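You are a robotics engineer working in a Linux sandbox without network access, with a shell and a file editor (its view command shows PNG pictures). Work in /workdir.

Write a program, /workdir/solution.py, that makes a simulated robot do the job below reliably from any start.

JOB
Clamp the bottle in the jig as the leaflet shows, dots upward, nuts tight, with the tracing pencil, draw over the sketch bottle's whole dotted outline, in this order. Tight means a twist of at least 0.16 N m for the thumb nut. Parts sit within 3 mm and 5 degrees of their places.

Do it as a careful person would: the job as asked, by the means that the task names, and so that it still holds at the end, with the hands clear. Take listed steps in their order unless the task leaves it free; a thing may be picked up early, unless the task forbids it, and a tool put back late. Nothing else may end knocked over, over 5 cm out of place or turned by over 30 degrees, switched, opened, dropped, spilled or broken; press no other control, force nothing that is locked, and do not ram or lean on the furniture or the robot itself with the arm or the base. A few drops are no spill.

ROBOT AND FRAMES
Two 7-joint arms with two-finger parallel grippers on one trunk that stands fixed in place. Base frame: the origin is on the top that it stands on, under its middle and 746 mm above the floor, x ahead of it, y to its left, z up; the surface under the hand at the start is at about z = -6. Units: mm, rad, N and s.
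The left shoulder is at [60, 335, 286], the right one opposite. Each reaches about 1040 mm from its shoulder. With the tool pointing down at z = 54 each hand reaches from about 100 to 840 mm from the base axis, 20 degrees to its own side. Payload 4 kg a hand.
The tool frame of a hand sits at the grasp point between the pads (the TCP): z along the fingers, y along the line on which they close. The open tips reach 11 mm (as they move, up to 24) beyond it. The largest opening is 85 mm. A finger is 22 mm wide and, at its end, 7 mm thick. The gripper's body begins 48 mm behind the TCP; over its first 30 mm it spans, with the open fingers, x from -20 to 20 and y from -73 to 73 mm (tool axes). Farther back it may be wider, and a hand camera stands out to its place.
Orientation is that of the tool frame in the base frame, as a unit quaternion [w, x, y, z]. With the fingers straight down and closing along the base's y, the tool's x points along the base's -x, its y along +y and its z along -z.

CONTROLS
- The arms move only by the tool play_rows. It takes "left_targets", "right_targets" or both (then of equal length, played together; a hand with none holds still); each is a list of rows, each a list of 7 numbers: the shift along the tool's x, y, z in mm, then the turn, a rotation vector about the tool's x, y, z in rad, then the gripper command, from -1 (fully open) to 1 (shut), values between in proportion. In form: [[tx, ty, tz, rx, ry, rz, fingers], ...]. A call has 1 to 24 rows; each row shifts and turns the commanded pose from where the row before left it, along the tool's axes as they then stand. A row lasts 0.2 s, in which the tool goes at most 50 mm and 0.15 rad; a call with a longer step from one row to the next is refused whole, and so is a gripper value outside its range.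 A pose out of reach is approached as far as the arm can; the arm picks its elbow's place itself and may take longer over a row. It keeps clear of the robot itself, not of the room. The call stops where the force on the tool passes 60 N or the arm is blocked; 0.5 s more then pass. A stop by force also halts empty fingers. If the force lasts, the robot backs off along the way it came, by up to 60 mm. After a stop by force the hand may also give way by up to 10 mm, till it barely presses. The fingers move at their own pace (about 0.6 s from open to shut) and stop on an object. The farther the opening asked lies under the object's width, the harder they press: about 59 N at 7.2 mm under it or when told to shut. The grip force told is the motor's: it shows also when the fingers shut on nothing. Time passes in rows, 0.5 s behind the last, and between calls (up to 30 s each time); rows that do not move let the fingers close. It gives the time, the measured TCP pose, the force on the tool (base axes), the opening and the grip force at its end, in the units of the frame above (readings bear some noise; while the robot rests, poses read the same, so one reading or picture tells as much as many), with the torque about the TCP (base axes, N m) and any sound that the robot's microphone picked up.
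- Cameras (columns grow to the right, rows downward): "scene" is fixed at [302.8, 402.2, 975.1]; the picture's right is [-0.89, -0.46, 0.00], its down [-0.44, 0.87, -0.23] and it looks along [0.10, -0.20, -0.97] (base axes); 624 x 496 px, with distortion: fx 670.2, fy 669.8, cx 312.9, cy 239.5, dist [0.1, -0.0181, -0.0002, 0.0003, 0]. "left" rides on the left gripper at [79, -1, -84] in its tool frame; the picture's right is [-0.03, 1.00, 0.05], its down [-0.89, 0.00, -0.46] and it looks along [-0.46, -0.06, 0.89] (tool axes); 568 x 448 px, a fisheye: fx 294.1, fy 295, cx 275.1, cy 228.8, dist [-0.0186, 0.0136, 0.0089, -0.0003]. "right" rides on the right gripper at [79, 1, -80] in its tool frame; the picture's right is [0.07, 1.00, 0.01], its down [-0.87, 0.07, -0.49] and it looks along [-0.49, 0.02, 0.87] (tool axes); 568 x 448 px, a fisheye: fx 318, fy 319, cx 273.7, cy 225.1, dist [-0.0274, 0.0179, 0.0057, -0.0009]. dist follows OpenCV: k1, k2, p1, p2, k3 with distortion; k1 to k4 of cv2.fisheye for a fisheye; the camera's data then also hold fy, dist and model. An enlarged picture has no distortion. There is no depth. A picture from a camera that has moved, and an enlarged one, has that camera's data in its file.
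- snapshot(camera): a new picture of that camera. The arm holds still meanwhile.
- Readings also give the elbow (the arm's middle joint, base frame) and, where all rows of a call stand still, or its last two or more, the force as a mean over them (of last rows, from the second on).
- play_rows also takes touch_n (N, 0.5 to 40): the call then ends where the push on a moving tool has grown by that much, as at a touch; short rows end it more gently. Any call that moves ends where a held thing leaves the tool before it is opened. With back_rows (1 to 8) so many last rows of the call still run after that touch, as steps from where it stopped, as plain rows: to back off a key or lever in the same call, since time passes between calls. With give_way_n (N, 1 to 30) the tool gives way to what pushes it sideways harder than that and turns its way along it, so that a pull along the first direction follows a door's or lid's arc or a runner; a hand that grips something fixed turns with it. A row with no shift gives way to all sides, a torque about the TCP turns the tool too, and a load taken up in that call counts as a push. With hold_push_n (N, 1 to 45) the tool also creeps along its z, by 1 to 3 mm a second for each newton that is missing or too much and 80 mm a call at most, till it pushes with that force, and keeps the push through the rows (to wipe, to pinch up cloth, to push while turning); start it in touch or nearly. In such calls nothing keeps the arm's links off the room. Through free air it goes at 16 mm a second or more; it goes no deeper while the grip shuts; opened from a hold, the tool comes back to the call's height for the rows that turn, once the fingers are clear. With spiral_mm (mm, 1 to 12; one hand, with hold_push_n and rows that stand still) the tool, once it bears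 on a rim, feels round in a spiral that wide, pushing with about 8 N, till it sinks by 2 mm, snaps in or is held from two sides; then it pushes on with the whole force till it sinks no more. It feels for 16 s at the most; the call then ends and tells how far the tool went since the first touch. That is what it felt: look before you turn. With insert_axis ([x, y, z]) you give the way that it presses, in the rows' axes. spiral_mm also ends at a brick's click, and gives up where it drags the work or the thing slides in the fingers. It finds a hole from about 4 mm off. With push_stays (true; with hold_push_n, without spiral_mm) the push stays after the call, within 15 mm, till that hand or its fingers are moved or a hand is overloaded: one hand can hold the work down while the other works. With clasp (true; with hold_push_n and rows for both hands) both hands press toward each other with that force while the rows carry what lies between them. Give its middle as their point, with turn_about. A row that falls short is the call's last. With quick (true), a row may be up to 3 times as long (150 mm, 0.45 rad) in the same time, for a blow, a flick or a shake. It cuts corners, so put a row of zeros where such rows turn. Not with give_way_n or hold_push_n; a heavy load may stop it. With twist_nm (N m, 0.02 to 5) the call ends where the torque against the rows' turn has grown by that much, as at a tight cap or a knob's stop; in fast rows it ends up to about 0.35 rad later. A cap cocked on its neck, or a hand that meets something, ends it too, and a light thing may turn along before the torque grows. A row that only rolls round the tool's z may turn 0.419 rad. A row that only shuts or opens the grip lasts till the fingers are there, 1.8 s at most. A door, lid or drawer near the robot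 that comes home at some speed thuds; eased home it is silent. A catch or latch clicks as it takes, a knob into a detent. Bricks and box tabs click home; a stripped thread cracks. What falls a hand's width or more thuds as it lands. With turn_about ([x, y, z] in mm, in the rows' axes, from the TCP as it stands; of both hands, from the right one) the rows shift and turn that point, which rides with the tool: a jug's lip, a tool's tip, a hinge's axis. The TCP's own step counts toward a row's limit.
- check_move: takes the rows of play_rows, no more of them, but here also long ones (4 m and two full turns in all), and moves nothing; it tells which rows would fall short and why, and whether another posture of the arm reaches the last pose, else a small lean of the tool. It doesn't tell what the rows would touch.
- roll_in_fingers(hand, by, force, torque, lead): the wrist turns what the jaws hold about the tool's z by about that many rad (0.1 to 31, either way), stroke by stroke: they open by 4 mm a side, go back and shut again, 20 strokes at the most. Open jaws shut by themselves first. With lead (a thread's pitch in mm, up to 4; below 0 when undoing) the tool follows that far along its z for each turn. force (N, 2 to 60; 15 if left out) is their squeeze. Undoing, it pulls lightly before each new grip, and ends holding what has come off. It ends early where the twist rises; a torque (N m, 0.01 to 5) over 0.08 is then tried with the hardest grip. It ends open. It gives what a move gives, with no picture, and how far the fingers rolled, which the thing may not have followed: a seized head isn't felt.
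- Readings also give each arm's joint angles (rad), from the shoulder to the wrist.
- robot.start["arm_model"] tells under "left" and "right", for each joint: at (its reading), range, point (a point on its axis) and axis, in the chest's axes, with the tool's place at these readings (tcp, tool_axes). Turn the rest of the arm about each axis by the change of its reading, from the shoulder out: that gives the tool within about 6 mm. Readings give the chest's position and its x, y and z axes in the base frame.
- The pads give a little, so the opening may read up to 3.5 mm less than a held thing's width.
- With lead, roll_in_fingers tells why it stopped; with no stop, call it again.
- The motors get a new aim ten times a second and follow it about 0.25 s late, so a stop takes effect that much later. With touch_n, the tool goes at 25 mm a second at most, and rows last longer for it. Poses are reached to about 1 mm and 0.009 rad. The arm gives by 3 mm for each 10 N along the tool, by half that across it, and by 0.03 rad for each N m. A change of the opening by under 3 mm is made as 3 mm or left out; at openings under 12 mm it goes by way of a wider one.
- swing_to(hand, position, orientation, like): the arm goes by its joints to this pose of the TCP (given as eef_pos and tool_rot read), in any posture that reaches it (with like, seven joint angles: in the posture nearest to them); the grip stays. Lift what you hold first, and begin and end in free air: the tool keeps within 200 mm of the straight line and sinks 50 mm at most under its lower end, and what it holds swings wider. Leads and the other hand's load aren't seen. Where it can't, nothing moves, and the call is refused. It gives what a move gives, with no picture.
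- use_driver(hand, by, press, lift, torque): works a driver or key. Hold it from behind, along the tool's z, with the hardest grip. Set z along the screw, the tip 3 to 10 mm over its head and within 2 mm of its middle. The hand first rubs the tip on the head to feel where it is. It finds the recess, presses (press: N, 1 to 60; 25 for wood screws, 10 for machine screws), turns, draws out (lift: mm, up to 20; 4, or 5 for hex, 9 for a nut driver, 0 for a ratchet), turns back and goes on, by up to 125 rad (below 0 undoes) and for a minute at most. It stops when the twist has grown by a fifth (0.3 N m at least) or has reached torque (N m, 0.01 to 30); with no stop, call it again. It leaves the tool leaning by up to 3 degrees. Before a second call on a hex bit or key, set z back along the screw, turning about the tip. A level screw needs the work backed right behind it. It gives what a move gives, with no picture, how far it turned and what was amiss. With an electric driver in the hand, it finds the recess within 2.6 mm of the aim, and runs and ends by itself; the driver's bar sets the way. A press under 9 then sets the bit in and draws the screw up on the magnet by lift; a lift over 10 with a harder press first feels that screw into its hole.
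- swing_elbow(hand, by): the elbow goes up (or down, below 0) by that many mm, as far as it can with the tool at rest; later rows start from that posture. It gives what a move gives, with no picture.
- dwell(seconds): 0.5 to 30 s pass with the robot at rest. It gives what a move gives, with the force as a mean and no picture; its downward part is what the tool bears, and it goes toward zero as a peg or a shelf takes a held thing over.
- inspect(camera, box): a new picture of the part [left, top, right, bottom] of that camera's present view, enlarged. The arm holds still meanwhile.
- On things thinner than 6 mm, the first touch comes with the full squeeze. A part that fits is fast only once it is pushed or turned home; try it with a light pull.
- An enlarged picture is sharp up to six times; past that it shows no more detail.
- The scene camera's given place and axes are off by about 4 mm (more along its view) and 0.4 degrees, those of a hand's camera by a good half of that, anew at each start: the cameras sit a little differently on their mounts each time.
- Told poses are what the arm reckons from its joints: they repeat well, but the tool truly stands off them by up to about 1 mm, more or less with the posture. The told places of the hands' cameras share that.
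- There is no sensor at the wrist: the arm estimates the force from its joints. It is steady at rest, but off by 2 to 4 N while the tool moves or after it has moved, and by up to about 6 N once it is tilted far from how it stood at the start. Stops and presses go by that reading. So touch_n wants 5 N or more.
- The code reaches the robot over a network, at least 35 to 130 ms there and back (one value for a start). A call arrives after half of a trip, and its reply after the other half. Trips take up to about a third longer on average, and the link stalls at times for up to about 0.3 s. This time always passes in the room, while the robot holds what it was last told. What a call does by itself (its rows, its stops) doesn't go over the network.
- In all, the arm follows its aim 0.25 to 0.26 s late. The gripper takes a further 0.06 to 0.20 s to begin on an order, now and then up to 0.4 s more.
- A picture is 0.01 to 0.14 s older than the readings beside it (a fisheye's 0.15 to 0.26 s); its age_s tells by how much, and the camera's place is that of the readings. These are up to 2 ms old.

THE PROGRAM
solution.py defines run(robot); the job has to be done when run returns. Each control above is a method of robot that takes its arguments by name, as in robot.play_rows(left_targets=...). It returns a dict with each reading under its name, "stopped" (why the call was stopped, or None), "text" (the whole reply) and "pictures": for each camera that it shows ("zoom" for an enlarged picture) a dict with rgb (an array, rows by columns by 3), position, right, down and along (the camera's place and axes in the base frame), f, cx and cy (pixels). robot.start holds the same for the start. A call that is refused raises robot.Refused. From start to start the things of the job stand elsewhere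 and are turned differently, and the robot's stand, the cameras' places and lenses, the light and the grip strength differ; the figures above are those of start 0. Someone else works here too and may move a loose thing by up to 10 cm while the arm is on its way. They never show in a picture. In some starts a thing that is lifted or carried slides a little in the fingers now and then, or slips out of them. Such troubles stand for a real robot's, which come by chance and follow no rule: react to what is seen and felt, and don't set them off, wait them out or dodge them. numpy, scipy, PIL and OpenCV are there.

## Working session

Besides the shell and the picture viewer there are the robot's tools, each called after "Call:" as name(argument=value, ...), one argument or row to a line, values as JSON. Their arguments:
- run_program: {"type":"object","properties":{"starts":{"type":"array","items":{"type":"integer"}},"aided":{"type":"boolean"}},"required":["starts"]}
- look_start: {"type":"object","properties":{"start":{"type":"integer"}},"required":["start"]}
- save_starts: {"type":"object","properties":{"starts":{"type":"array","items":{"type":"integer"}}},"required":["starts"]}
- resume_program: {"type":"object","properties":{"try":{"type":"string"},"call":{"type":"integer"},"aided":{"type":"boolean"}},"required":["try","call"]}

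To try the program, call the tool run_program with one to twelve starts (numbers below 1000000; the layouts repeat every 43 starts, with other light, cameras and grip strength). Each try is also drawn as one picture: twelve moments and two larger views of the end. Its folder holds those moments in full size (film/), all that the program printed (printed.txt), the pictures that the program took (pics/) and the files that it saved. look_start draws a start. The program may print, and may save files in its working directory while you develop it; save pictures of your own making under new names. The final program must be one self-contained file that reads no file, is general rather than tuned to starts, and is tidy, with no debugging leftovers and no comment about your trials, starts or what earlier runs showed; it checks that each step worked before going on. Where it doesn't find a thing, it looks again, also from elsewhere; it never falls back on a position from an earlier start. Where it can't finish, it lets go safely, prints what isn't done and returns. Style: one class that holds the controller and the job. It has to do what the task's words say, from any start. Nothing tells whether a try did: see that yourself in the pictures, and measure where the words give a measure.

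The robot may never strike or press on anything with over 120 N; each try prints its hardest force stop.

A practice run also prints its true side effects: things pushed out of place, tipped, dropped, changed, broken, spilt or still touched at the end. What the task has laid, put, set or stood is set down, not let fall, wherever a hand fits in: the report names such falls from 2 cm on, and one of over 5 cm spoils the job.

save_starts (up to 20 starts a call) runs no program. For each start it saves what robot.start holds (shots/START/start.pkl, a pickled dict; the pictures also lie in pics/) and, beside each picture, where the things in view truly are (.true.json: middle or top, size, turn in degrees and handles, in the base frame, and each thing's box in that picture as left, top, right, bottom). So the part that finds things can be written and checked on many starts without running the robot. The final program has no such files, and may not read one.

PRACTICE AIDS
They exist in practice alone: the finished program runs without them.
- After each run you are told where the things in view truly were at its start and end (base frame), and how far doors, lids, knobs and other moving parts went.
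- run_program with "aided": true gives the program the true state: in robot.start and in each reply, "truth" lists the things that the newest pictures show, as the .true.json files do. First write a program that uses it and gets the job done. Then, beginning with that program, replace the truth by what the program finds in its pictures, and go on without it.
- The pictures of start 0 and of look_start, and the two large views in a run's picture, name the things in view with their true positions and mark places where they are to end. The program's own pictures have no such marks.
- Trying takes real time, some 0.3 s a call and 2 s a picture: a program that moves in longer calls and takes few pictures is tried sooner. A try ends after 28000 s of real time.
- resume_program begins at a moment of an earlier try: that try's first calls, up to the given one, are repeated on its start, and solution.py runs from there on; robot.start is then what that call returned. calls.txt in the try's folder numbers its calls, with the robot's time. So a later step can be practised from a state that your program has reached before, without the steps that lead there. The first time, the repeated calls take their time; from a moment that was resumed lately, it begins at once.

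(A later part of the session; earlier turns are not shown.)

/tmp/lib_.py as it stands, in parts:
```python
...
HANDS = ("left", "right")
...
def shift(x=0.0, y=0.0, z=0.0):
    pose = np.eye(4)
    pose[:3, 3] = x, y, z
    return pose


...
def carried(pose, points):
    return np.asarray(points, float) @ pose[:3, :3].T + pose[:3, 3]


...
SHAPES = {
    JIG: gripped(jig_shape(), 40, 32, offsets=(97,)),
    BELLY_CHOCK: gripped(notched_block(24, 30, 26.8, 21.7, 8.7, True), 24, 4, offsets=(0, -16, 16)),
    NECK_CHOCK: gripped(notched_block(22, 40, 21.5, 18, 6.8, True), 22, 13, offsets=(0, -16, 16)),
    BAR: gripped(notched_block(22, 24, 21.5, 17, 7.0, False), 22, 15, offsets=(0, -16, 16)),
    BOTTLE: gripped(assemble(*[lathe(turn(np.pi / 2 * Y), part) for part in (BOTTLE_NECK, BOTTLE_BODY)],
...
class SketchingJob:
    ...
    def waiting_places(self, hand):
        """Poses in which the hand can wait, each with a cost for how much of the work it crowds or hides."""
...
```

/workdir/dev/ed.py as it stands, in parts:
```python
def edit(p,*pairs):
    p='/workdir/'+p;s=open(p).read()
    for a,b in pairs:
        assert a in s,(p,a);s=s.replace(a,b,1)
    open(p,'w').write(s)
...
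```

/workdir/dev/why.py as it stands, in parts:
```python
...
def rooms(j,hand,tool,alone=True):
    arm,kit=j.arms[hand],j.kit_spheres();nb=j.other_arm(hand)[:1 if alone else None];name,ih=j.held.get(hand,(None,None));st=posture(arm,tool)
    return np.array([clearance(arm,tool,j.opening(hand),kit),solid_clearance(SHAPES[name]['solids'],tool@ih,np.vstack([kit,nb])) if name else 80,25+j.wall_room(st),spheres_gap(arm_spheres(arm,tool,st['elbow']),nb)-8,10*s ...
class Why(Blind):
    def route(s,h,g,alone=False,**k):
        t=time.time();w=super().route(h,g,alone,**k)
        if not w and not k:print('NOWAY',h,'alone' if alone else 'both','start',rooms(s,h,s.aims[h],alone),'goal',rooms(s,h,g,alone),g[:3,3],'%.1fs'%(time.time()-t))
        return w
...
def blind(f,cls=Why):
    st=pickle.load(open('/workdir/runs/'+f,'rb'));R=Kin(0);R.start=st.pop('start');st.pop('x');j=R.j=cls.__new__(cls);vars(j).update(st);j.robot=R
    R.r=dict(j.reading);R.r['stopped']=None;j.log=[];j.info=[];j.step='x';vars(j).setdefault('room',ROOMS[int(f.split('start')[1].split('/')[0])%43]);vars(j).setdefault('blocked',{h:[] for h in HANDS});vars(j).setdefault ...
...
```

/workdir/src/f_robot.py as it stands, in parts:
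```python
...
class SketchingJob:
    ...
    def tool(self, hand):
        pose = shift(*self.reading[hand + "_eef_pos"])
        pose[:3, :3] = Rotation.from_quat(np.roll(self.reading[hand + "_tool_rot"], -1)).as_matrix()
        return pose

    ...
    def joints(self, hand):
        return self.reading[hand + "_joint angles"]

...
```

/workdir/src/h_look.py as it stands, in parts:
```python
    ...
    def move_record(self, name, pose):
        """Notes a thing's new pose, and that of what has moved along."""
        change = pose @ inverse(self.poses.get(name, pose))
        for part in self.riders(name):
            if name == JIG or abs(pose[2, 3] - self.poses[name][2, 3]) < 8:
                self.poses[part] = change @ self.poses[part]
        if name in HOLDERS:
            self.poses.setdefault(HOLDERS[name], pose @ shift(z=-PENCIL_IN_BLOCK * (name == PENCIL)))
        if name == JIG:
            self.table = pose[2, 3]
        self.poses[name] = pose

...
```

View /workdir/runs/044_start137/pics/165_zoom.png

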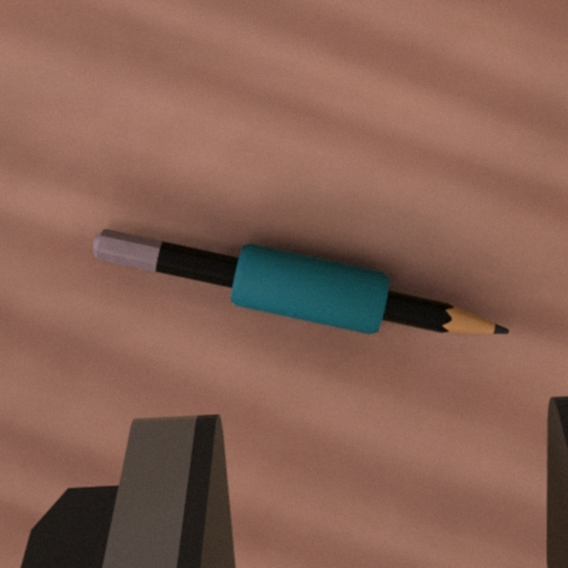

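```bash
cd /workdir && cat src/j_draw.py; cd dev; ./notes.sh 044_start131 | tail -12
```

```text
    # ------------------------------------------------------------ the bottle's dots

    def dots_view(self, hand):
        corners = on_bottle(np.array(list(itertools.product((-3, 64), (-28, 0, 28)))))
        view = self.enlarge(hand, carried(self.poses[BOTTLE], corners), 5)
        if view is None:
            raise Trouble("the bottle is out of sight")
        self.note("skin", view["file"])
        return view

    def study_bottle(self):
        """Measures the bottle in the jig, with its frame turned to the dots; gives their spots, or None if not all show."""
        for _ in range(3):
            self.poses[BOTTLE] = self.poses[JIG] @ shift(z=BOTTLE_IN_JIG)
            hand = self.look_down_on(carried(self.poses[BOTTLE], (25, 0, BELLY_RADIUS)))
            if self.watch(hand, JIG) and self.sight(hand, BOTTLE):
                break
        else:
            raise Trouble("the bottle isn't seen in the jig")
        skin = unrolled(self.dots_view(hand), self.poses[BOTTLE])
        self.keep_skin(skin)
        spots = blue_dots(skin)
        dots = closed_loop(spots) if 5 < len(spots) < 120 else spots[:0]
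        around = dots[:, 1].mean() if len(dots) > 5 else 2 * BELLY_RADIUS
        self.poses[BOTTLE] = self.poses[BOTTLE] @ turn(-around / BELLY_RADIUS * X)
        self.note("bottle", len(dots), self.bottle_offsets()[0].round(1), np.degrees(self.bottle_offsets()[1]).round(1))
        whole = len(dots) > 30 and norm(dots - np.roll(dots, 1, 0)).max() < 10
        return dots - [0, around] if whole else None

    def bottle_offsets(self):
        """How far the bottle lies short of the end stop, and how far its dots are turned from the top."""
        pose = inverse(self.poses[JIG]) @ self.poses[BOTTLE]
        return STOP_X - BOTTLE_BODY[-1][0] - pose[0, 3], rotation_vector(pose)[0]

    def align_bottle(self, short=1.2, askew=0.04):
        """Turns the dots up and slides the bottle to the end stop, unless it lies that well; gives the dots' spots."""
        for _ in range(14):
            dots = self.study_bottle()
            offset, roll = self.bottle_offsets()
            if dots is not None and offset < short and abs(roll) < askew:
                return dots
            short, askew = min(short + 0.3, 2.5), min(askew + 0.01, 0.075)
            self.turn_bottle(offset + 1.2, -roll)
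        raise Trouble("the bottle doesn't lie with its dots upward")

    def turn_bottle(self, slide, roll):
        around, first, options = self.kit_spheres(without=[JIG, *self.fitted]), level(self.poses[BOTTLE]), []
        for hand, (cost, grip, _), most in itertools.product(HANDS, SHAPES[BOTTLE]["grips"], (0.8, 0.4, 0.2)):
            last = first @ shift(x=slide) @ turn(np.clip(roll, -most, most) * X)
            if abs(grip[0, 3] - 12) < 5 and abs((last @ grip)[2, 1]) < 0.42:
                margin = min(self.approach_margin(hand, pose @ grip, 66, around, 60) for pose in (first, last))
                cost += 3 * (hand != self.busy) + 50 * max(0, abs(roll) - most) + 1000 * (margin < 0)
                options.append((margin - cost - self.doubt(hand, first @ grip), hand, first @ grip, last @ grip))
        merit, hand, start, goal = max(options, key=lambda option: option[0])
        if merit < -500:
            raise Trouble("the bottle is out of reach")
        self.set_fingers(hand, 66)
        self.travel(hand, shift(z=35) @ slid_up(start))
        if any(self.feel(hand, pose) > 3 for pose in (slid_up(start), start)):
            raise Trouble("something is in the way of the bottle")
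        self.settle(hand, start)
        self.set_fingers(hand, SHAPES[BOTTLE]["width"] - 3)
        self.move(hand, goal, 2, 0.04, pressing=True, touch_n=15)
        self.release(hand, 66)

    # ------------------------------------------------------------ drawing

    def tip(self, hand):
        """Where the pencil's tip is, in the bottle's frame."""
        return (inverse(self.poses[BOTTLE]) @ self.tool(hand) @ self.held[hand][1])[:3, 3]

    def tip_to(self, hand, point):
        """The tool pose that brings the pencil's tip to a point in the bottle's frame."""
        now = (self.aims[hand] @ self.held[hand][1])[:3, 3]
        return shift(*(carried(self.poses[BOTTLE], point) - now)) @ self.aims[hand]

    def find_tip(self, hand, point):
        """Holds the pencil before a point of the bottle, and notes how it has swivelled in the fingers."""
        in_hand, eye = self.held[hand][1], self.mounts[hand][:3, 3]
        self.move(hand, self.tip_to(hand, point) @ shift(*18 * unit(eye - in_hand[:3, 3])), 15)
        self.rest()
        self.check_hold(hand)
        view = self.enlarge(hand, (self.tool(hand) @ in_hand)[:3, 3], 11)
        pixel = lead_tip(view, view["tool"] @ in_hand)
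        self.note("tip", view["file"], pixel)
        if pixel is None:
            raise Trouble("the pencil's tip isn't seen")
        pivot = carried(in_hand, PENCIL_PIVOT * Z)
        axes = pivot - eye - np.outer(np.arange(140, 210, 0.1), sight_lines(view, pixel) @ view["tool"][:3, :3])
        swivel = np.cross(in_hand[:3, 2], unit(axes[np.abs(norm(axes) - PENCIL_PIVOT).argmin()]))
        self.held[hand] = PENCIL, nudged(in_hand, shift(*pivot), np.append(0 * Z, swivel))

    def register(self, hand, dots):
        """Finds from pictures where the dots and the pencil's tip are; gives how far off they were."""
        bottle, tip = self.poses[BOTTLE], self.held[hand][1][:3, 3]
        ends = on_bottle(np.array([(dots[:, 0].min(), 0), (dots[:, 0].max(), 0)]))
        self.find_tip(hand, ends[(carried(bottle, ends) @ self.aims[hand][:3, 0]).argmin()])
        view = self.dots_view(hand)
        pose = follow_dots(view, bottle, dots)
        if pose is None:
            raise Trouble("the dots aren't where they were")
        self.poses[BOTTLE], self.skin = pose, unrolled(view, pose)
        change = carried(pose - bottle, ends) - self.aims[hand][:3, :3] @ (self.held[hand][1][:3, 3] - tip)
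        self.note("register", change.ravel(), self.held[hand][1][:3, 3], np.multiply(self.bottle_offsets(), [1, 57.3]))
        return norm(change[:, :2]).max()

    def touch_down(self, hand, spot, height):
        """Lowers the pencil onto a spot, from a height that covers all doubt; gives the force read in the air.

        The touch also tells how far the tip is from the camera.
        """
        outward = outward_at(spot)
        self.move(hand, self.tip_to(hand, on_bottle(spot) + (height + 3) * outward), 15)
        self.move(hand, self.tip_to(hand, on_bottle(spot) + height * outward))
        up, forces = self.poses[BOTTLE][:3, :3] @ outward, [self.force(hand)]
        for _ in range(int(5 * height + 8)):
            self.move(hand, shift(*-0.4 * up) @ self.aims[hand], pressing=True)
            self.check_hold(hand)
            forces.append(self.force(hand))
            idle = np.median(forces[-10:-2] or forces[:1], axis=0)
            if min((forces[-2:] - idle) @ up) > 1.6:
                self.note("touch", np.round(forces @ up, 1), skin_height(self.tip(hand)).round(1))
                sight = unit((self.held[hand][1] - self.mounts[hand])[:3, 3])
                deeper = skin_height(self.tip(hand)) / -(up @ self.aims[hand][:3, :3] @ sight)
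                self.held[hand] = PENCIL, shift(*deeper * sight) @ self.held[hand][1]
                return idle
        raise Trouble("the pencil doesn't touch the bottle")

    def trace(self, hand, path):
        """Draws along a path of close spots till it ends or the tip sticks; gives the spots on which the tip has rested.

        The arm is springy and the tip drags behind its aim, so each step pulls the tip toward a spot a little ahead.
        """
        bottle, idle = self.poses[BOTTLE], self.touch_down(hand, path[0], 2.0)
        axis = (inverse(bottle) @ self.aims[hand] @ self.held[hand][1])[:3, 2]
        give = SIDE_GIVE * np.eye(3) + (END_GIVE - SIDE_GIVE) * np.outer(axis, axis)
        push, drag, felt, left, marks = 0.8 * PENCIL_PUSH, 0.6 * PENCIL_PUSH, [PENCIL_PUSH], [np.inf] * 4, []
        while True:
            tip = self.tip(hand)
            marks += [spot_under(tip)] if np.mean(felt[-2:]) > 0.7 else []
            path = path[norm(path[:30] - spot_under(tip)).argmin():]
            left.append(len(path))
            if len(path) <= 9 or left[-5] - len(path) < 4 or felt[-1] > 15 or norm(tip - on_bottle(path[0])) > 3:
                break
            outward = outward_at(path[8])
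            goal = on_bottle(path[8]) + skin_height(tip) * outward
            onward = unit(goal - tip)
            if self.move(hand, self.tip_to(hand, goal + give @ (drag * onward - push * outward)), 1.2, pressing=True):
                break
            felt.append((self.force(hand) - idle) @ bottle[:3, :3] @ outward)
            push = np.clip(push + 0.35 * np.clip(PENCIL_PUSH - felt[-1], -3, 3), 0, 9)
            drag = np.clip(drag + 0.4 * (goal - self.tip(hand)) @ onward / SIDE_GIVE, 0, 6)
        self.note("trace", len(path), skin_height(tip).round(1), np.round(felt, 1), norm(np.diff(marks, axis=0)).round(1))
        self.move(hand, self.tip_to(hand, self.tip(hand) + 5 * outward_at(path[0])))
        self.rise(hand, 12)
        return marks

    def trace_outline(self, hand, dots):
        """Goes over the outline, once the bottle lies still, and again wherever the marks are sparse.

        A stroke counts only if neither the pencil nor the bottle has shifted meanwhile. Where the line is seen to
        come out beside the tip's way, the next strokes make up for that. On the bottle's sides the round tip bears
        with its inner flank, so the strokes are spread a little from the first.
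        """
        loop = evenly([*dots, dots[0]], 0.25)
        self.register(hand, dots)
        self.touch_down(hand, loop[loop[:, 0].argmin()], 6)
        self.rise(hand, 16)
        for _ in range(6):
            if self.register(hand, dots) < 0.6:
                break
            self.rest(12)
        rounds = [(0.6, 1), (0.6, 1), (1.5, 1), (1.5, -1), (1.7, -1), (1.7, 1), (2.0, -1)]
        strokes = sorted(downhill_strokes(loop), key=lambda stroke: abs(loop[stroke[-1] % len(loop), 1]))
        earlier, marks, offsets, spread = self.marks, np.zeros((0, 2)), [], np.array([1, 1.025])
        for (within, sense), stroke in itertools.product(rounds, strokes):
            stroke, step = stroke[::sense], sense * np.sign(stroke[1] - stroke[0])
            due = stroke[cdist(loop[stroke % len(loop)], self.marks).min(1, initial=np.inf) > within]
            if len(due):
                path, before = loop[np.arange(due[0] - 4 * step, due[-1] + 11 * step, step) % len(loop)], self.skin
                fresh = self.trace(hand, (path - line_drift(offsets, path)) * spread) / spread
                if self.register(hand, dots) < 1.6:
                    marks, offsets = np.vstack([marks, fresh]), [*offsets, *line_offsets(before, self.skin, fresh)]
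                    self.marks = np.vstack([earlier, marks + line_drift(offsets, marks)])
                self.note("marks", within, sense, len(due), len(offsets), norm(line_drift(offsets, loop)).max().round(1), (cdist(loop, self.marks).min(1, initial=9) > 1.5).sum())
        if cdist(loop, self.marks).min(1, initial=np.inf).max() > 2.2:
            raise Trouble("a part of the outline isn't drawn over")

    def plan_pencil(self):
        """The best way to draw with the pencil, and to take it for that."""
        best = dict(merit=-np.inf)
        for hand in [self.holder(PENCIL)] if self.holder(PENCIL) else HANDS:
            plan = self.plan_seat(PENCIL, hands=[hand])
            if plan["merit"] > best["merit"]:
                drawing = self.plan_drawing(hand, plan["grip"])
                best = max(best, {**plan, **drawing, "merit": plan["merit"] + drawing["merit"] - 30}, key=lambda option: option["merit"])
        return best

    def draw(self):
        """Traces the dotted outline with the pencil, while the other hand keeps the bottle from rolling."""
        self.put_pencil_back()
        dots = self.align_bottle()
        plan = self.fetch(PENCIL, self.plan_pencil)
        hand = plan["hand"]
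        self.note("draw", hand, plan["merit"], plan["poses"][0][:3, 2], plan["holds"][0][1][:3, 2], plan["holds"][0][1][:3, 3], plan["holds"][0][2])
        self.go_to_work(plan, plan["poses"][-1])
        with self.holding(other(hand), plan["holds"]):
            try:
                self.trace_outline(hand, dots)
            except Trouble:
                if hand in self.held:
                    self.rise(hand, 16)
                    self.register(hand, dots)
                raise
            finally:
                self.rise(hand, 15, 8)
                self.move(hand, self.poses[JIG] @ plan["poses"][-1], 10)

    def look_at_tip(self, hand):
        plan = self.plan(PENCIL, None, [], *self.seats(PENCIL), [JIG, *self.fitted])
        if "hand" in plan:
            self.travel(hand, shift(z=35) @ plan["place"] @ plan["grip"])
            self.find_tip(hand, on_bottle(np.array([33.0, 0.0])))

    def put_pencil_back(self):
        """Stands the pencil in its block, wherever it is."""
        for _ in range(8):
            if PENCIL in self.lost:
                self.search(PENCIL)
            if self.riders(PENCIL):
                return
            hand, plan = self.holder(PENCIL), self.plan_relay(PENCIL)
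            if "hand" not in plan:
                break
            if not hand:
                self.take(PENCIL, plan)
                continue
            seat = inverse(self.poses[PENCIL_BLOCK]) @ plan["place"] @ plan["grip"]
            self.travel(hand, within_reach(self.arms[hand], shift(z=65) @ self.poses[PENCIL_BLOCK] @ seat))
            if self.watch(hand, PENCIL_BLOCK):
                goal = self.poses[PENCIL_BLOCK] @ seat
                self.feel(hand, shift(z=39) @ goal, 6)
                self.settle(hand, shift(z=39) @ goal)
                if self.feel(hand, goal, 6) < 14:
                    self.let_go(hand, 85)
                    self.watch(hand, PENCIL)
                else:
                    self.rise(hand, 45)
                    self.look_at_tip(hand)
        raise Trouble("the pencil doesn't go into its block")
125 try tracing pencil 0.94 276 [378.25 138.56 3.75] [-1. 0. 0.] pics/147_zoom.png
125 try tracing pencil 0.42 276 [378.06 119.97 3.87] [-1. -0. 0.] pics/147_zoom.png
125 try tracing pencil 0.94 276 [378.25 138.91 4.71] [-1. -0. -0.] pics/147_zoom.png
125 identify tracing pencil 0.82
133 sight tracing pencil 0.77 [1.19 -0.86 0.52] [0.08 -0. -0. ]
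135 sight tracing pencil 0.87 [0.28 -0.02 -0.19] [0. -0. 0.]
160 sight pencil block 1.0 [-0.9 -0.65 -0. ] [0. 0. 0.]
162 sight pencil block 1.0 [0.06 -0.07 -0. ] [0. 0. -0.]
177 sight tracing pencil 0.95 [0.22 -0.63 0. ] [-0. -0. 0.]
179 sight tracing pencil 0.95 [0.05 0.03 -0. ] [-0. -0. -0.]
179 DONE None 205
180 saved end.pkl
```

```bash
cd /workdir && grep -n "def fit_near" -A14 src/c_fit.py; cat src/e_arm.py
```

```text
127:def fit_near(name, pose, view, others, span, tilt=0.0):
128-    """Fits a thing at rest within span mm of a pose; gives the pose and its support.
129-
130-    One picture tells little about how far away a small round thing is, so that keeps its height.
131-    """
132-    shape, standing = SHAPES[name], abs(pose[2, 2]) > 0.999 and name in ROUND
133-    depth, spin = (0, 0) if standing else (min(2, shape["radius"] / 20), 4 / shape["radius"])
134-    frame, reaches = level(pose @ shift(*middle_of(shape))), (2.0, 1.2, 1.0)
135-    if np.abs(pose[2, :3]).max() < 0.999:
136-        tilt, reaches = 0.15, (5.0, 4.0, 3.0, *reaches)
137-    seen = search_pose(shape, pose, [view], frame, [span, span, 0, 0, 0, spin], others)
138-    frame = seen @ inverse(pose) @ frame
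139-    seen = search_pose(shape, seen, [view], frame, [2, 2, 1.5 * depth, 0, 0, spin / 6], others)
140-    return refine_pose(shape, seen, [view], frame, [3, 3, depth + 40 * tilt, tilt, tilt, spin], others, reaches)


# ---------------------------------------------------------------- the arms' reach and clearance

def arm_description(start, hand):
    """Lengths, limits and senses of an arm, from the model that the robot gives."""
    model = start["arm_model"][hand]
    chest = shift(*start["chest position"])
    chest[:3, :3] = np.transpose(start["chest axes"])
    points = carried(chest, model["point"])
    tool = shift(*start[hand + "_eef_pos"])
    tool[:3, :3] = Rotation.from_quat(np.roll(start[hand + "_tool_rot"], -1)).as_matrix()
    arm = dict(shoulder=np.append(points[0, :2], points[1, 2]), upper=norm(points[3] - points[1]),
               fore=norm(points[5] - points[3]), hand=norm(tool[:3, 3] - points[5]),
               limits=np.array(model["range"])[:, 1], roll_zero=0.0,
               roll_sense=np.sign(chest[:3, :3] @ model["axis"][6] @ tool[:3, 2]),
               mount=inverse(tool) @ told_camera_pose(start["pictures"][hand]))
    hinge = tool[:3, :3].T @ np.cross(points[5] - points[3], tool[:3, 2])
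    arm["roll_zero"] = model["at"][6] + arm["roll_sense"] * np.arctan2(hinge[1], hinge[0])
    return arm


def posture(arm, tool):
    """How the arm stands, elbow up, at a tool pose: its joints, and in mm its reach to spare and how far the elbow may sway.

    The wrist bends backward only with the tool near the arm's plane; far from that the forearm turns round instead.
    In between it may do either, so there is no reach to spare there.
    """
    wrist = tool[:3, 3] - arm["hand"] * tool[:3, 2]
    line = wrist - arm["shoulder"]
    upper, fore, span = arm["upper"], arm["fore"], norm(line)
    folded = np.sqrt(upper ** 2 + fore ** 2 + 2 * upper * fore * np.cos(arm["limits"][3]))
    foot = np.clip((upper ** 2 - fore ** 2 + span ** 2) / (2 * span), -upper, upper)
    upward = unit(Z - line * line[2] / span ** 2)
    elbow = arm["shoulder"] + foot * line / span + np.sqrt(upper ** 2 - foot ** 2) * upward
    forearm = unit(wrist - elbow)
    hinge, aside = np.array([np.cross(forearm, tool[:3, 2]), np.cross(upward, line / span)]) @ tool[:3, :3]
    ahead, askew = hinge @ aside, abs(aside[2])
    if ahead < 0 and askew < 0.32:
        hinge = -hinge
    bend = np.arccos(np.clip(forearm @ tool[:3, 2], -1, 1))
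    return dict(shoulder=arm["shoulder"], elbow=elbow, wrist=wrist, bend=bend, sway=400 * askew * max(0, 1.3 - bend),
                roll=wrapped(arm["roll_zero"] - arm["roll_sense"] * np.arctan2(hinge[1], hinge[0])),
                spare=min(span - folded, upper + fore - span, 300 * (arm["limits"][5] - bend),
                          200 * max(ahead - 0.1, abs(askew - 0.32) - 0.12)))


def beads(a, b, radius, spacing=25.0):
    """Spheres (x, y, z, radius) in a row from a to b."""
    centres = np.linspace(a, b, int(norm(np.subtract(b, a)) / spacing) + 2)
    return np.column_stack([centres, np.full(len(centres), radius)])


def trunk_spheres(arms):
    """The robot's own stand: its foot, bracket and mast, and the shoulders on their columns."""
    foot = [beads(p, p + 60 * Z, 15) for p in circle(0 * Z, 42, 16)[:, :3]]
    columns = [beads(arm["shoulder"] * [1, 1, 0], arm["shoulder"], 52) for arm in arms]
    return np.vstack([*foot, *columns, *[(*arm["shoulder"], 78) for arm in arms],
                      beads((30, 0, 100), (-100, 0, 100), 25), beads((30, 0, 125), (-210, 0, 800), 22)])


HAND_SPHERES = np.vstack([beads((0, -42, -55), (0, 42, -55), 34, 35), beads((0, -10, -8), (0, 10, -8), 21, 35),
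                          beads((45, 0, -155), (72, 0, -102), 46, 35), (-38, 0, -105, 34)])


def arm_spheres(arm, tool, elbow):
    """Spheres that hold an arm and its hand."""
    joints = np.array([arm["shoulder"], elbow, *carried(tool, [(0, 0, -arm["hand"]), (0, 0, -90)])])
    links = joints[:-1] + np.arange(0, 1, 0.1)[:, None, None] * np.diff(joints, axis=0)
    return np.block([[links.reshape(-1, 3), np.tile([[60], [56], [54]], (10, 1))],
                     [carried(tool, HAND_SPHERES[:, :3]), HAND_SPHERES[:, 3:]]])


def finger_spheres(tool, opening):
    """Spheres that hold what a hand's camera sees of its own hand."""
    spheres = np.vstack([beads((0, side * (opening / 2 + 5), tip_reach(opening) - 10), (0, side * (opening / 2 + 14), -45), 14, 8)
                         for side in (-1, 1)] + [beads((0, -58, -64), (0, 58, -64), 24, 10)])
    return np.column_stack([carried(tool, spheres[:, :3]), spheres[:, 3]])


def swept(arm, tools):
    """Spheres that hold the arm at all of the tool poses."""
    return np.vstack([arm_spheres(arm, tool, posture(arm, tool)["elbow"]) for tool in tools])


def spheres_gap(some, others):
    return (cdist(some[:, :3], others[:, :3]) - some[:, 3:] - others[:, 3]).min()


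def solid_clearance(solids, pose, spheres):
    """The least distance in mm between convex solids and spheres."""
    if not len(spheres):
        return np.inf
    faces = np.vstack(solids)
    outside = carried(inverse(pose), spheres[:, :3]) @ faces[:, :3].T + faces[:, 3]
    firsts = np.cumsum([0] + [len(solid) for solid in solids[:-1]])
    return (np.maximum.reduceat(outside, firsts, axis=1).min(1) - spheres[:, 3]).min()


def clearance(arm, tool, opening, spheres):
    """The least distance in mm from the hand and the forearm to the spheres, up to 80."""
    stand = posture(arm, tool)
    centres, radii = spheres[:, :3], spheres[:, 3]

    def from_link(a, b):
        share = ((centres - a) @ (b - a) / norm(b - a) ** 2).clip(0, 1)
        return norm(centres - a - np.outer(share, b - a)) - radii

    near = spheres[from_link(stand["wrist"], tool[:3, 3]) < 180]
    links = [from_link(stand["elbow"], end).min() for end in (stand["wrist"], 0.6 * arm["shoulder"] + 0.4 * stand["elbow"])]
    return min(80.0, min(links) - 48, solid_clearance(hand_solids(round(opening)), tool, near))


def spin_and_lean(tool):
    """A tool's turn split into its yaw and the rotation vector that leans it from straight down."""
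    axis = np.cross(-Z, tool[:3, 2])
    lean = unit(axis) * np.arctan2(norm(axis), -tool[2, 2])
    return yaw_of(turn(-lean) @ tool), lean


def sweep(arm, start, goal):
    """Poses, a row apart, that swing the wrist round the shoulder and keep the last joint in range."""
    def coordinates(tool):
        x, y, z = posture(arm, tool)["wrist"] - arm["shoulder"]
        spin, lean = spin_and_lean(tool)
        return np.array([np.arctan2(y, x), np.hypot(x, y), z, spin, *lean])

    def pose_at(c):
        wrist = arm["shoulder"] + [c[1] * np.cos(c[0]), c[1] * np.sin(c[0]), c[2]]
        return shift(*wrist) @ turn(c[4:]) @ pointing_down(0, 0, -arm["hand"], c[3])

    first = coordinates(start)
    change = coordinates(goal) - first
    needed = change[0] - arm["roll_sense"] * (posture(arm, goal)["roll"] - posture(arm, start)["roll"])
    change[3] = needed + wrapped(change[3] - needed)
    coarse = [pose_at(first + change * t) for t in np.linspace(0, 1, 9)]
    count = int(8 * (np.array([gap(a, b) for a, b in zip(coarse, coarse[1:])]) / [42, 0.135]).max()) + 1
    return [pose_at(first + change * t) for t in np.arange(1, count + 1) / count]


def within_reach(arm, tool, spare=15.0):
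    """The tool pose, drawn in toward the shoulder if it lies too far out."""
    line = posture(arm, tool)["wrist"] - arm["shoulder"]
    radius = np.sqrt(max((arm["upper"] + arm["fore"] - spare) ** 2 - line[2] ** 2, 0))
    return shift(*unit(line[:2]) * min(0, radius - norm(line[:2]))) @ tool


def at_radius(arm, tool, radius):
    """The tool pose with its wrist at that distance from the shoulder's axis."""
    line = (posture(arm, tool)["wrist"] - arm["shoulder"])[:2]
    return shift(*unit(line) * (radius - norm(line))) @ tool


def at_height(pose, z):
    return shift(z=z - pose[2, 3]) @ pose


def drawn_back(tool):
    return shift(z=20) @ tool @ shift(z=-70)


def slid_up(tool, distance=25.0):
    """A tool pose raised in the plane of its pads, so that they don't brush what lies between them."""
    return shift(*distance * unit(Z - tool[:3, 1] * tool[2, 1])) @ tool


def near_hold(tool, width):
    """The tool pose from which a hand feels its way into a hold."""
    return tool @ shift(z=-40) if width else shift(z=12) @ tool


def straight(start, goal, step, turn_step=0.14):
    """Poses, one row apart, on the straight way from start to goal."""
    distance, angle = gap(start, goal)
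    count = int(max(distance / step, angle / turn_step)) + 1
    change = inverse(start) @ goal
    return [start @ shift(*(change[:3, 3] * t)) @ turn(rotation_vector(change) * t) for t in np.arange(1, count + 1) / count]


def sunk(way, lowest):
    """A way at half its pace, with the poses between its ends sunk as far as lowest and a gentle slope allow."""
    way = [way[0], *[pose for a, b in zip(way, way[1:]) for pose in straight(a, b, 25)]]
    along = np.cumsum([0] + [norm((b - a)[:2, 3]) + 100 * gap(a, b)[1] for a, b in zip(way, way[1:])])
    heights = np.array([way[0][2, 3], *map(lowest, way[1:-1]), way[-1][2, 3]])
    heights = (heights - 1.5 * (np.abs(along - along[:, None]) - 1).clip(0)).max(1)
    way = [at_height(pose, min(height, pose[2, 3])) for pose, height in zip(way, heights)]
    return [pose for a, b in zip(way, way[1:]) if not np.allclose(a, b) for pose in straight(a, b, 30)] or way[-1:]


def plain_ways(arm, start, goal, low):
    """Ways up to a height of low or more, round the shoulder and down to a goal, the shortest first."""
    def raised(pose, height):
        return within_reach(arm, at_height(pose, max(height, pose[2, 3])))

    def upright(pose):
        return shift(*posture(arm, pose)["wrist"]) @ pointing_down(0, 0, -arm["hand"], spin_and_lean(pose)[0])

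    def through(stops):
        across = [pose for a, b in zip(stops, stops[1:]) for pose in sweep(arm, a, b)]
        return straight(start, stops[0], 45) + across + straight(stops[-1], goal, 40)

    for height in (low, low + 70, low + 165):
        yield through([raised(start, height), raised(goal, height)])
    for radius, height in ((480, low), (330, low + 70), (260, low + 165), TUCKED):
        first, last = raised(start, low + 70), raised(goal, low + 70)
        yield through([first, *[at_radius(arm, raised(upright(pose), height), radius) for pose in (first, last)], last])


def winding_way(arm, start, goal, low, is_free, effort):
    """A way of free poses, found by growing random trees from both ends till they meet; or None."""
    def toward(pose, target):
        way, floor = sweep(arm, pose, target), min(start[2, 3], goal[2, 3], low) - 5
        free = list(itertools.takewhile(lambda tool: tool[2, 3] > floor and is_free(tool), way))
        return free, len(free) == len(way)

    def grow(tree, target):
        branch = min(tree, key=lambda way: np.square((way[-1] - target) * [100, 100, 250, 1]).sum())
        free, reached = toward(branch[-1], target)
        tree += [branch + free[:count] for count in range(len(free), 0, -3)]
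        return branch + free, reached

    chance, trees = np.random.default_rng(0), ([[start]], [[goal]])
    for count in range(effort):
        own, opposite = trees[::(-1) ** count]
        azimuth, spin, radius, height = chance.uniform((-2.4, -2.6, 170, low), (2.4, 2.6, 650, low + 280))
        target = shift(*arm["shoulder"][:2]) @ turn(azimuth * Z) @ pointing_down(radius, 0, height, spin)
        if count % 3:
            pose = own[chance.integers(len(own))][-1]
            target = nudged(pose, shift(*pose[:3, 3]), chance.normal((0, 0, 40, 0, 0, 0), (60, 60, 50, 0.15, 0.15, 0.4)))
        branch, _ = grow(own, target)
        rest, met = grow(opposite, branch[-1])
        if met:
            way = (branch + rest[-2::-1])[::(-1) ** count]
            for _ in range(25):
                first, last = np.sort(chance.choice(len(way), 2, replace=False))
                free, reached = toward(way[first], way[last])
                if reached and len(free) < last - first:
                    way[first + 1:last + 1] = free
            return way[1:]
    return None
```

```bash
cd /workdir && cat src/f_robot.py; cat dev/kin.py
```

```text
class Trouble(Exception):
    """A step didn't work."""


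class SketchingJob:
    """The controller of both arms, and the job that it does with them."""

    def __init__(self, robot):
        self.robot = robot
        self.reading = robot.start
        self.arms = {hand: arm_description(robot.start, hand) for hand in HANDS}
        self.mounts = {hand: self.arms[hand]["mount"] for hand in HANDS}
        self.grips = dict.fromkeys(HANDS, -1.0)
        self.aims = {hand: self.tool(hand) for hand in HANDS}
        self.trunk = trunk_spheres(self.arms.values())
        self.table = -6.0
        self.room = None
        self.poses = {}
        self.held = {}
        self.fitted = []
        self.lost = {}
        self.calibration = dict.fromkeys(HANDS, 0.0)
        self.busy = self.last_goal = None
        self.spoilt = []
        self.blocked = {hand: [] for hand in HANDS}
        self.free_turn = dict.fromkeys(NUTS, 2 * np.pi * (THREAD_TOP - NUT_IN_JIG - 0.7) / LEAD)
        self.marks = np.zeros((0, 2))
        self.skin = None

    # ------------------------------------------------------------ readings and moves

    def tool(self, hand):
        pose = shift(*self.reading[hand + "_eef_pos"])
        pose[:3, :3] = Rotation.from_quat(np.roll(self.reading[hand + "_tool_rot"], -1)).as_matrix()
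        return pose

    def opening(self, hand):
        return self.reading[hand + "_opening"]

    def force(self, hand):
        return np.array(self.reading[hand + "_wrist_force"])

    def rest(self, seconds=0.5):
        self.reading = self.robot.dwell(seconds=seconds)

    def rows(self, hand, poses):
        """Rows that lead from the hand's aim through the poses, in the tenths of a mm that the robot takes, and their end."""
        rows, end = [], self.aims[hand]
        for pose in poses:
            step = inverse(end) @ pose
            rows.append([*step[:3, 3].round(1).tolist(), *rotation_vector(step).round(4).tolist(), self.grips[hand]])
            end = end @ shift(*rows[-1][:3]) @ turn(rows[-1][3:6])
        return rows, end

    def play(self, hand, rows, **options):
        self.reading = self.robot.play_rows(**{hand + "_targets": rows}, **options)
        return self.reading["stopped"]

    def follow(self, hand, poses, pressing=False, **options):
        """Plays poses that lie one row apart; gives the reason for a stop, or None.

        Rows count from the arm's last aim, which isn't told. It is reckoned here, and drawn toward the measured
        pose unless the tool is pressing on something.
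        """
        for first in range(0, len(poses), 22):
            rows, end = self.rows(hand, straight(self.aims[hand], poses[first], 49, 0.149) + poses[first + 1:first + 22])
            stopped = self.play(hand, rows, **options)
            distance, angle = gap(self.tool(hand), end)
            if stopped or distance > 12 or angle > 0.08:
                self.aims[hand] = self.tool(hand)
                return stopped or "the arm fell short"
            lag = inverse(end) @ self.tool(hand)
            drawn = shift(*0.35 * lag[:3, 3]) @ turn(unit(rotation_vector(lag)) * max(angle - 0.012, 0))
            self.aims[hand] = end if pressing else end @ drawn
        return None

    def move(self, hand, goal, step=30.0, turn_step=0.14, **options):
        return self.follow(hand, straight(self.aims[hand], goal, step, turn_step), **options)

    def holder(self, name):
        return next((hand for hand in self.held if self.held[hand][0] == name), None)

    def joints(self, hand):
        return self.reading[hand + "_joint angles"]

    def set_fingers(self, hand, opening):
        self.grips[hand] = float(np.clip(1 - 2 * opening / 85, -1, 1))
        self.play(hand, [[0.0] * 6 + [self.grips[hand]]])

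    # ------------------------------------------------------------ pictures

    def view(self, camera, picture):
        """A picture with its camera's pose and the parts of the hand that screen it."""
        view = dict(picture, camera=camera, pose=told_camera_pose(picture), screens=[])
        if camera in HANDS:
            view["tool"] = view["pose"] @ inverse(self.arms[camera]["mount"])
            view["pose"] = view["tool"] @ self.mounts[camera]
            view["screens"] = [(hand_solids(round(self.opening(camera)))[:7], view["tool"])]
        return view

    def lens(self, camera):
        """The camera's whole field as it stands now, without a new picture."""
        view = self.view(camera, self.robot.start["pictures"][camera])
        if camera in HANDS:
            view["pose"] = self.tool(camera) @ self.mounts[camera]
        return view

    def snapshot(self, camera):
        """A new view of the camera's whole field, with the part of it that the robot leaves clear."""
        view = self.view(camera, self.robot.snapshot(camera=camera)["pictures"][camera])
        arms = [finger_spheres(self.tool(hand), self.opening(hand)) if hand == camera else self.other_arm(other(hand))
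                for hand in HANDS]
        return dict(view, clear=clear_pixels(view, np.vstack([self.trunk, *arms])), tones={})

    def enlarge(self, camera, points, margin=8.0):
        """An enlarged view of the points with margin mm around them, or None if they are out of sight."""
        lens, points = self.lens(camera), np.atleast_2d(points)
        pixels = project(lens, points)
        pad = max(margin * lens["f"] / norm(points - lens["pose"][:3, 3]).mean(), 10)
        low = np.maximum(pixels.min(0) - pad, 0)
        high = np.minimum(pixels.max(0) + pad, lens["rgb"].shape[1::-1])
        if (high - low).min() < 16:
            return None
        return self.view(camera, self.robot.inspect(camera=camera, box=[int(b) for b in (*low, *high)])["pictures"]["zoom"])

    def calibrate(self, hand):
        """Finds how the hand's camera really sits, from where it sees the open pads, unless that is well known."""
        if self.calibration[hand] > 0.85 or self.opening(hand) < 84:
            return
        pads = pads_shape()
        halves = [pads["skin"][side * pads["skin"][:, 1] > 0] for side in (-1, 1)]
        views = [dict(self.enlarge(hand, carried(self.tool(hand), half), 11), screens=[]) for half in halves]
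        tool = views[0]["tool"]
        frame = tool @ shift(10, 0, -8) @ turn(np.pi / 2 * Y)
        fits = []
        for along in (-12, -6, 0, 6, 12):
            seen = search_pose(pads, tool @ shift(z=along), views, frame, [4, 8, 9, 0, 0, 0])
            seen = search_pose(pads, seen, views, frame, [2, 2, 2, 0, 0, 0])
            fits.append(refine_pose(pads, seen, views, frame, [5, 5, 5, 0.005, 0.001, 0.005], reaches=(1.2, 0.8, 0.6)))
        seen, support = max(fits, key=lambda fit: fit[1])
        self.note("calibrate", hand, support)
        if support > self.calibration[hand]:
            self.calibration[hand], self.mounts[hand] = support, inverse(seen) @ tool @ self.mounts[hand]
from offplan import *
import traceback
from scipy.spatial import HalfspaceIntersection
from scipy.optimize import linprog
@lru_cache(None)
def hand_points(o):
    P=[]
    for k,F in enumerate(hand_solids(o)):
        c=linprog([0,0,0,-1],A_ub=np.c_[F[:,:3],np.ones(len(F))],b_ub=-F[:,3],bounds=(None,None)).x[:3];V=HalfspaceIntersection(F,c).intersections
        if k in(7,11):V=np.vstack([circle(z*Z,43,12)[:,:3] for z in np.linspace(V[:,2].min(),V[:,2].max(),12)])
        else:V=np.vstack([V[:,None]*t+V[None]*(1-t) for t in(.25,.5,1)]).reshape(-1,3)
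        P.append(V)
    P=np.unique(np.vstack(P).round(),axis=0);return P
def true_gap(j,h,T):
    o=other(h);P=carried(j.tool(o),hand_points(round(j.opening(o))));Q=carried(T,hand_points(round(j.opening(h))))
    d,k=cKDTree(P).query(Q);i=d.argmin();return round(d[i]),j.step[:5],traceback.extract_stack()[-6].name,str(hand_points(round(j.opening(h)))[i].astype(int)),str(hand_points(round(j.opening(o)))[k[i]].astype(int))
class Kin:
    """kinematic stand-in"""
    class Refused(Exception):pass
    def __init__(s,i):s.start=pickle.load(open(f'/workdir/shots/{i}/start.pkl','rb'));s.r={k:v for k,v in s.start.items() if k!='pictures'};s.r['stopped']=None;s.t=0;s.true=(99,);s.worst=(99,None)
    def play_rows(s,left_targets=None,right_targets=None,**kw):
        h='left' if left_targets else 'right';rows=left_targets or right_targets;j=s.j;T=j.aims[h];s.t+=.5+.2*len(rows)
        for r in rows:
            assert norm(np.array(r[:3]))<50.01 and norm(np.array(r[3:6]))<.1501
            T=T@shift(*r[:3])@turn(r[3:6]);p=posture(j.arms[h],T)
            if p['spare']<0 or abs(p['roll'])>j.arms[h]['limits'][6]:j.log.append('REACH(%s %s)'%(j.step[:5]+j.step[-16:],'far' if p['spare']<0 else 'roll'))
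            c=clearance(j.arms[h],T,j.opening(h),np.vstack([j.trunk,j.other_arm(h)]))
            if c<0:s.true=min(s.true,true_gap(j,h,T))
            if c<s.worst[0]:s.worst=(round(c),j.step[:12],'trunk' if clearance(j.arms[h],T,j.opening(h),j.trunk)==c else 'arm','>'.join(f.name for f in traceback.extract_stack()[-7:-3]))
        s.r=dict(s.r);s.r[h+'_eef_pos']=T[:3,3];s.r[h+'_tool_rot']=np.roll(Rotation.from_matrix(T[:3,:3]).as_quat(),1);s.r[h+'_elbow']=p['elbow'];s.r[h+'_joint angles']=[0]*6+[p['roll']]
        o=(1-r[6])*42.5;near=[j.held[h][0]] if h in j.held else [n for n,P in j.poses.items() if 'grips' in SHAPES[n] and min(norm((P@g)[:3,3]-T[:3,3]) for _,g,_ in SHAPES[n]['grips']+turning_grips(n,P))<8]
        s.r[h+'_opening']=max([o]+[40 if n==JIG else np.ptp(carried(j.held[h][1] if h in j.held else inverse(T)@j.poses[n],SHAPES[n]['skin'])[:,1]) for n in near]);return s.r
    def dwell(s,seconds):s.t+=seconds;return s.r
    def check_move(s,**k):return {'text':'ok'}
    def swing_elbow(s,hand,by):
        s.r=dict(s.r);s.r[hand+'_elbow']=posture(s.j.arms[hand],s.j.tool(hand))['elbow'];return s.r
class Blind(SketchingJob):
    def note(s,*a):
        if a[0] in('relay','shift'):s.log.append('%s %s %.0f'%a[:3])
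        if a[0]=='TROUBLE':s.log.append(f'[{s.step[:5]+s.step[-16:]}: {a[1][-24:]}]');s.dump()
        if a[0]=='screw':s.info.append('%s%.0f/%d/%s'%(a[1][0],a[2],a[3],'B' if a[4][2]>80 else 'P'))
        if a[0]=='draw':s.info.append('%s%.0f'%(a[1][0],a[2]))
    def sight(s,*a,**k):return True
    def fit_in_hand(s,h,l=0):return True
    def survey(s):[s.unwind(h) for h in HANDS]
    def search(s,n):s.lost.pop(n)
    def nut_height(s,h,n):return 0
    def tighten(s,h,n,a):s.move(h,s.poses[JIG]@a[-1])
    def trace_outline(s,h,*a):
        for p in DRAWING_BOUNDS[:4]:s.move(h,s.tip_to(h,np.subtract(p,[0,0,60.5])))
    def align_bottle(s,*a):
        s.poses[BOTTLE]=s.poses[JIG]@shift(z=60.5);s.look_down_on(carried(s.poses[BOTTLE],(25,0,26)));s.turn_bottle(1,.09)
    def holding(s,h,H):s.last=h,s.poses[JIG]@H[0][1];return super().holding(h,H)
    def press_on(s,h,g):
        s.move(h,g)
        if 'trac' in s.step:s.info.append('PRESS')
        return True
    def grip_bottle(s,h,g,w):s.move(h,g);return True
    def set_down(j,h,p):
        n=j.held[h][0];super().set_down(h,p);j.poses[n]=shift(z=j.table-carried(j.poses[n],SHAPES[n]['skin'])[:,2].min())@j.poses[n];j.log.append('%s>%s%s'%(h[0],'UE'[int(p[2,2]<.9)],p[:2,3].round().astype(int)))
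    def dump(s):
        if sum(l[0]=='[' for l in s.log)==1:pickle.dump({k:v for k,v in vars(s).items() if k!='robot'},open(s.file,'wb'))
    def travel(s,h,g,**k):s.last=h,g;s.info+=['PAST']*len(k);super().travel(h,g,**k)
def one(a):
    i,seed=a;t=time.time();R=Kin(i);j=R.j=Blind(R);j.reading=R.r;j.log=[];j.info=[];set_truth(j,lay.truth(i));j.room=ROOMS[i];rng=np.random.default_rng(seed*100+i)
    if LEAFLET not in j.poses:j.poses[LEAFLET]=LEAF17
    if seed:
        for n in rng.permutation([JIG,JIG,BELLY_CHOCK,NECK_CHOCK,BAR,*NUTS,BOTTLE,PENCIL])[:3]:
            grp={BOTTLE:[BOTTLE,REST],PENCIL:[PENCIL,PENCIL_BLOCK]}.get(n,[n])
            if any(g not in j.poses for g in grp):continue
            for _ in range(30):
                D=shift(*unit(rng.normal(size=2))*rng.uniform(30,100));S=j.kit_spheres(grp);S=S[S[:,2]<150]
                P=np.vstack([carried(D@j.poses[g],SHAPES[g]['skin']) for g in grp])
                if (cKDTree(P[:,:2]).query(S[:,:2])[0]-S[:,3]).min()>15 and norm(j.poses[JIG][:2,3]-(D@j.poses[n])[:2,3])>110*(n!=JIG):
                    for g in grp:j.poses[g]=D@j.poses[g]
                    break
    j.file=f'/tmp/fail{i}_{seed}.pkl'
    for n in KIT:
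        if n not in j.poses:j.poses[n]=flat_pose(*j.free_spots(n)[-1],j.table,0)@stances(n,0)[0][0];j.move_record(n,j.poses[n])
    if seed>=100:
        n=KIT[1+(i+seed)%6];S=[s for s,_ in stances(n,1)[::2]];F=j.free_spots(n);k=rng.integers(len(S));j.log.append(f'upset {n} {k}')
        j.poses[n]=flat_pose(*F[rng.integers(len(F))],j.table,rng.uniform(0,7))@S[k]
    for j.step,step in j.steps():
        if j.attempt(step):j.log.append('FAIL');break
    log=[l+'*%d'%j.log.count(l)*(j.log.count(l)>1) for l in dict.fromkeys(j.log)]
    return f'{i}/{seed} sim {R.t:.0f} cpu {time.time()-t:.0f} {" ".join(j.info)} true {R.true if R.true[0]<8 else R.true[0]} worst {R.worst if R.worst[0]<-20 or R.worst[0]<0 and R.worst[2]=="trunk" else R.worst[0]} '+' '.join(log[:4]+log[4:][-1:]),bool(log) or R.worst[0]<3
LEAF17=pickle.load(open('/workdir/dev/leaf17.pkl','rb'))
if __name__=='__main__':
    from multiprocessing import Pool
    seed=int(sys.argv[1]);ids=list(map(int,sys.argv[2:]))
    with Pool(2) as p:
        for s,bad in p.imap(one,[(i,seed) for i in ids or range(43)]):
            if 1:print(s,flush=True)
```

```bash
cd /workdir/dev && export OMP_NUM_THREADS=1 && cp -r ../src /tmp/src_ctx13a && python3 - <<'E'
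from ed import *
edit('src/h_look.py',('''        """Notes a thing's new pose, and that of what has moved along."""
''','''        """Notes a thing's new pose, and that of what has moved along. What has tipped over can't lie under the table."""
        if pose[2, 2] < 0.999:
            pose = shift(z=max(0, self.table - carried(pose, SHAPES[name]["skin"])[:, 2].min())) @ pose
'''))
E
./notes.sh 044_start158 | grep -v try | tail -20; head -20 offplan.py; cat > /tmp/t29.py <<'E'
import sys;sys.path.insert(0,'/workdir/dev')
from why import *
j=blind('044_start158/end.pkl')
for h in HANDS:
    print(h,j.tool(h)[:3,3].round(),j.tool(h)[:3,2].round(2),rooms(j,h,j.tool(h),False),j.reading[h+'_elbow'],np.round(j.joints(h),2))
print({n:P[:3,3].round() for n,P in j.poses.items()})
W=sorted(j.waiting_places('left'),key=lambda o:o[0]);print(len(W))
for c,p in W:
    t=time.time();w=j.route('left',p,effort=20);print(round(c,2),p[:3,3].round(),None if w is None else len(w),round(time.time()-t,1),end=' | ')
E
python3 /tmp/t29.py
```

```text
138 sight second thumb nut 1.0 [0.11 -2.09 -0. ] [0. -0. -0.]
140 sight second thumb nut 1.0 [-0.03 -0.01 0. ] [-0. -0. -0.]
162 in hand second thumb nut [0.94, 0.95] [0.17 0.2 0.15] [-0.03 0.75 -0.01]
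167 saved upset.pkl
167 STEP recover 207
190 look right [173.65 17.49 -5.6 ] pics/221_right.png
191 identify second thumb nut 0.79
191 plan second thumb nut -inf None None
191 relay second thumb nut 18.342447657640186 [0. 0. 1. 584.48 91.46 1.4 ]
204 sight second thumb nut 0.96 [-0.11 -1.13 0.16] [0.56 0. 0. ]
206 sight second thumb nut 0.93 [0.57 0.03 -0.74] [-0.02 0. -0. ]
230 in hand second thumb nut [0.97, 0.71] [-0.59 -0.04 0.01] [0. 0.15 -0. ]
234 plan second thumb nut 30.0 right 20
264 TROUBLE there is no clear way for the right hand
265 plan second thumb nut 25.5 right 20
266 TROUBLE there is no clear way for the right hand
267 plan second thumb nut 21.0 right 20
268 TROUBLE there is no clear way for the right hand
269 DONE there is no clear way for the right hand 346
270 saved end.pkl
import sys,pickle,time;sys.path.insert(0,'/workdir/dev')
from vz import *
G=lib();globals().update(G)
np.set_printoptions(precision=2,suppress=True,linewidth=200)
import lay
exec(open('/workdir/dev/exp_head.py').read().split('import lay')[1])
ROOMS=pickle.load(open('/workdir/dev/room_frames.pkl','rb'))
class Fake:
    def __init__(s,i):s.start=pickle.load(open(f'/workdir/shots/{i}/start.pkl','rb'))
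def job(i):
    j=SketchingJob(Fake(i));j.reading=dict(j.reading);set_truth(j,lay.truth(i));j.room=ROOMS[i];return j
def load_job(f):
    st=pickle.load(open('/workdir/runs/'+f,'rb'));j=SketchingJob.__new__(SketchingJob);R=Fake(0);R.start=st.pop('start');st.pop('x');vars(j).update(st);j.robot=R;j.note=print;return j
def put(j,h,T):
    j.aims[h]=T;p=posture(j.arms[h],T);j.reading[h+'_eef_pos']=T[:3,3];j.reading[h+'_tool_rot']=np.roll(Rotation.from_matrix(T[:3,:3]).as_quat(),1)
    j.reading[h+'_elbow']=p['elbow'];j.reading[h+'_joint angles']=[0]*6+[p['roll']]
if __name__=='__main__':
  for i in map(int,sys.argv[1:]) if sys.argv[1:] else range(43):
    t=time.time();j=job(i);out=[]
    for h in HANDS:
left [304. -48. 245.] [-0.01 -0.   -1.  ] [  42.   80.   63.  231. 1649. 1519.] [101.2, 162.0, 670.2] [-1.91 -0.42 -2.72  1.57 -0.18  1.2   0.22]
right [ 283. -559.  244.] [ 0.  0. -1.] [  42.   80.  623.  231. 1553. 1516.] [81.1, -372.0, 704.1] [-0.99  0.11 -0.2   1.96  0.02  1.07 -0.02]
{'leaflet': array([471., 186.,  -6.]), 'jig base': array([336.,  10.,  -6.]), 'bottle rest': array([ 780., -112.,   33.]), 'sketch bottle': array([ 780., -112.,   33.]), 'clamp bar': array([ 392., -243.,   -6.]), 'belly chock': array([484., -69.,  -6.]), 'first thumb nut': array([482.,  76.,  -6.]), 'neck chock': array([  96., -210.,   -6.]), 'pencil block': array([609., -35.,  -6.]), 'tracing pencil': array([609., -35.,   6.]), 'second thumb nut': array([584.,  92.,  -0.])}
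12
0.28 [-326.   98.  244.] None 0.6 | 0.33 [-272.   26.  244.] None 0.5 | 0.44 [-383.  -75.  374.] None 0.6 | 0.48 [-454.   21.  374.] None 0.6 | 0.87 [ 277. -229.  374.] 8 0.0 | 1.04 [223. -89. 244.] 5 0.0 | 1.05 [ 384. -175.  374.] 7 0.0 | 1.1 [612.  97. 374.] 12 0.0 | 1.16 [373.   7. 244.] 5 0.0 | 1.16 [303. -48. 244.] 3 0.0 | 1.19 [ 478. -100.  374.] 8 0.0 | 1.33 [555.  -8. 374.] 10 0.0 | 
```

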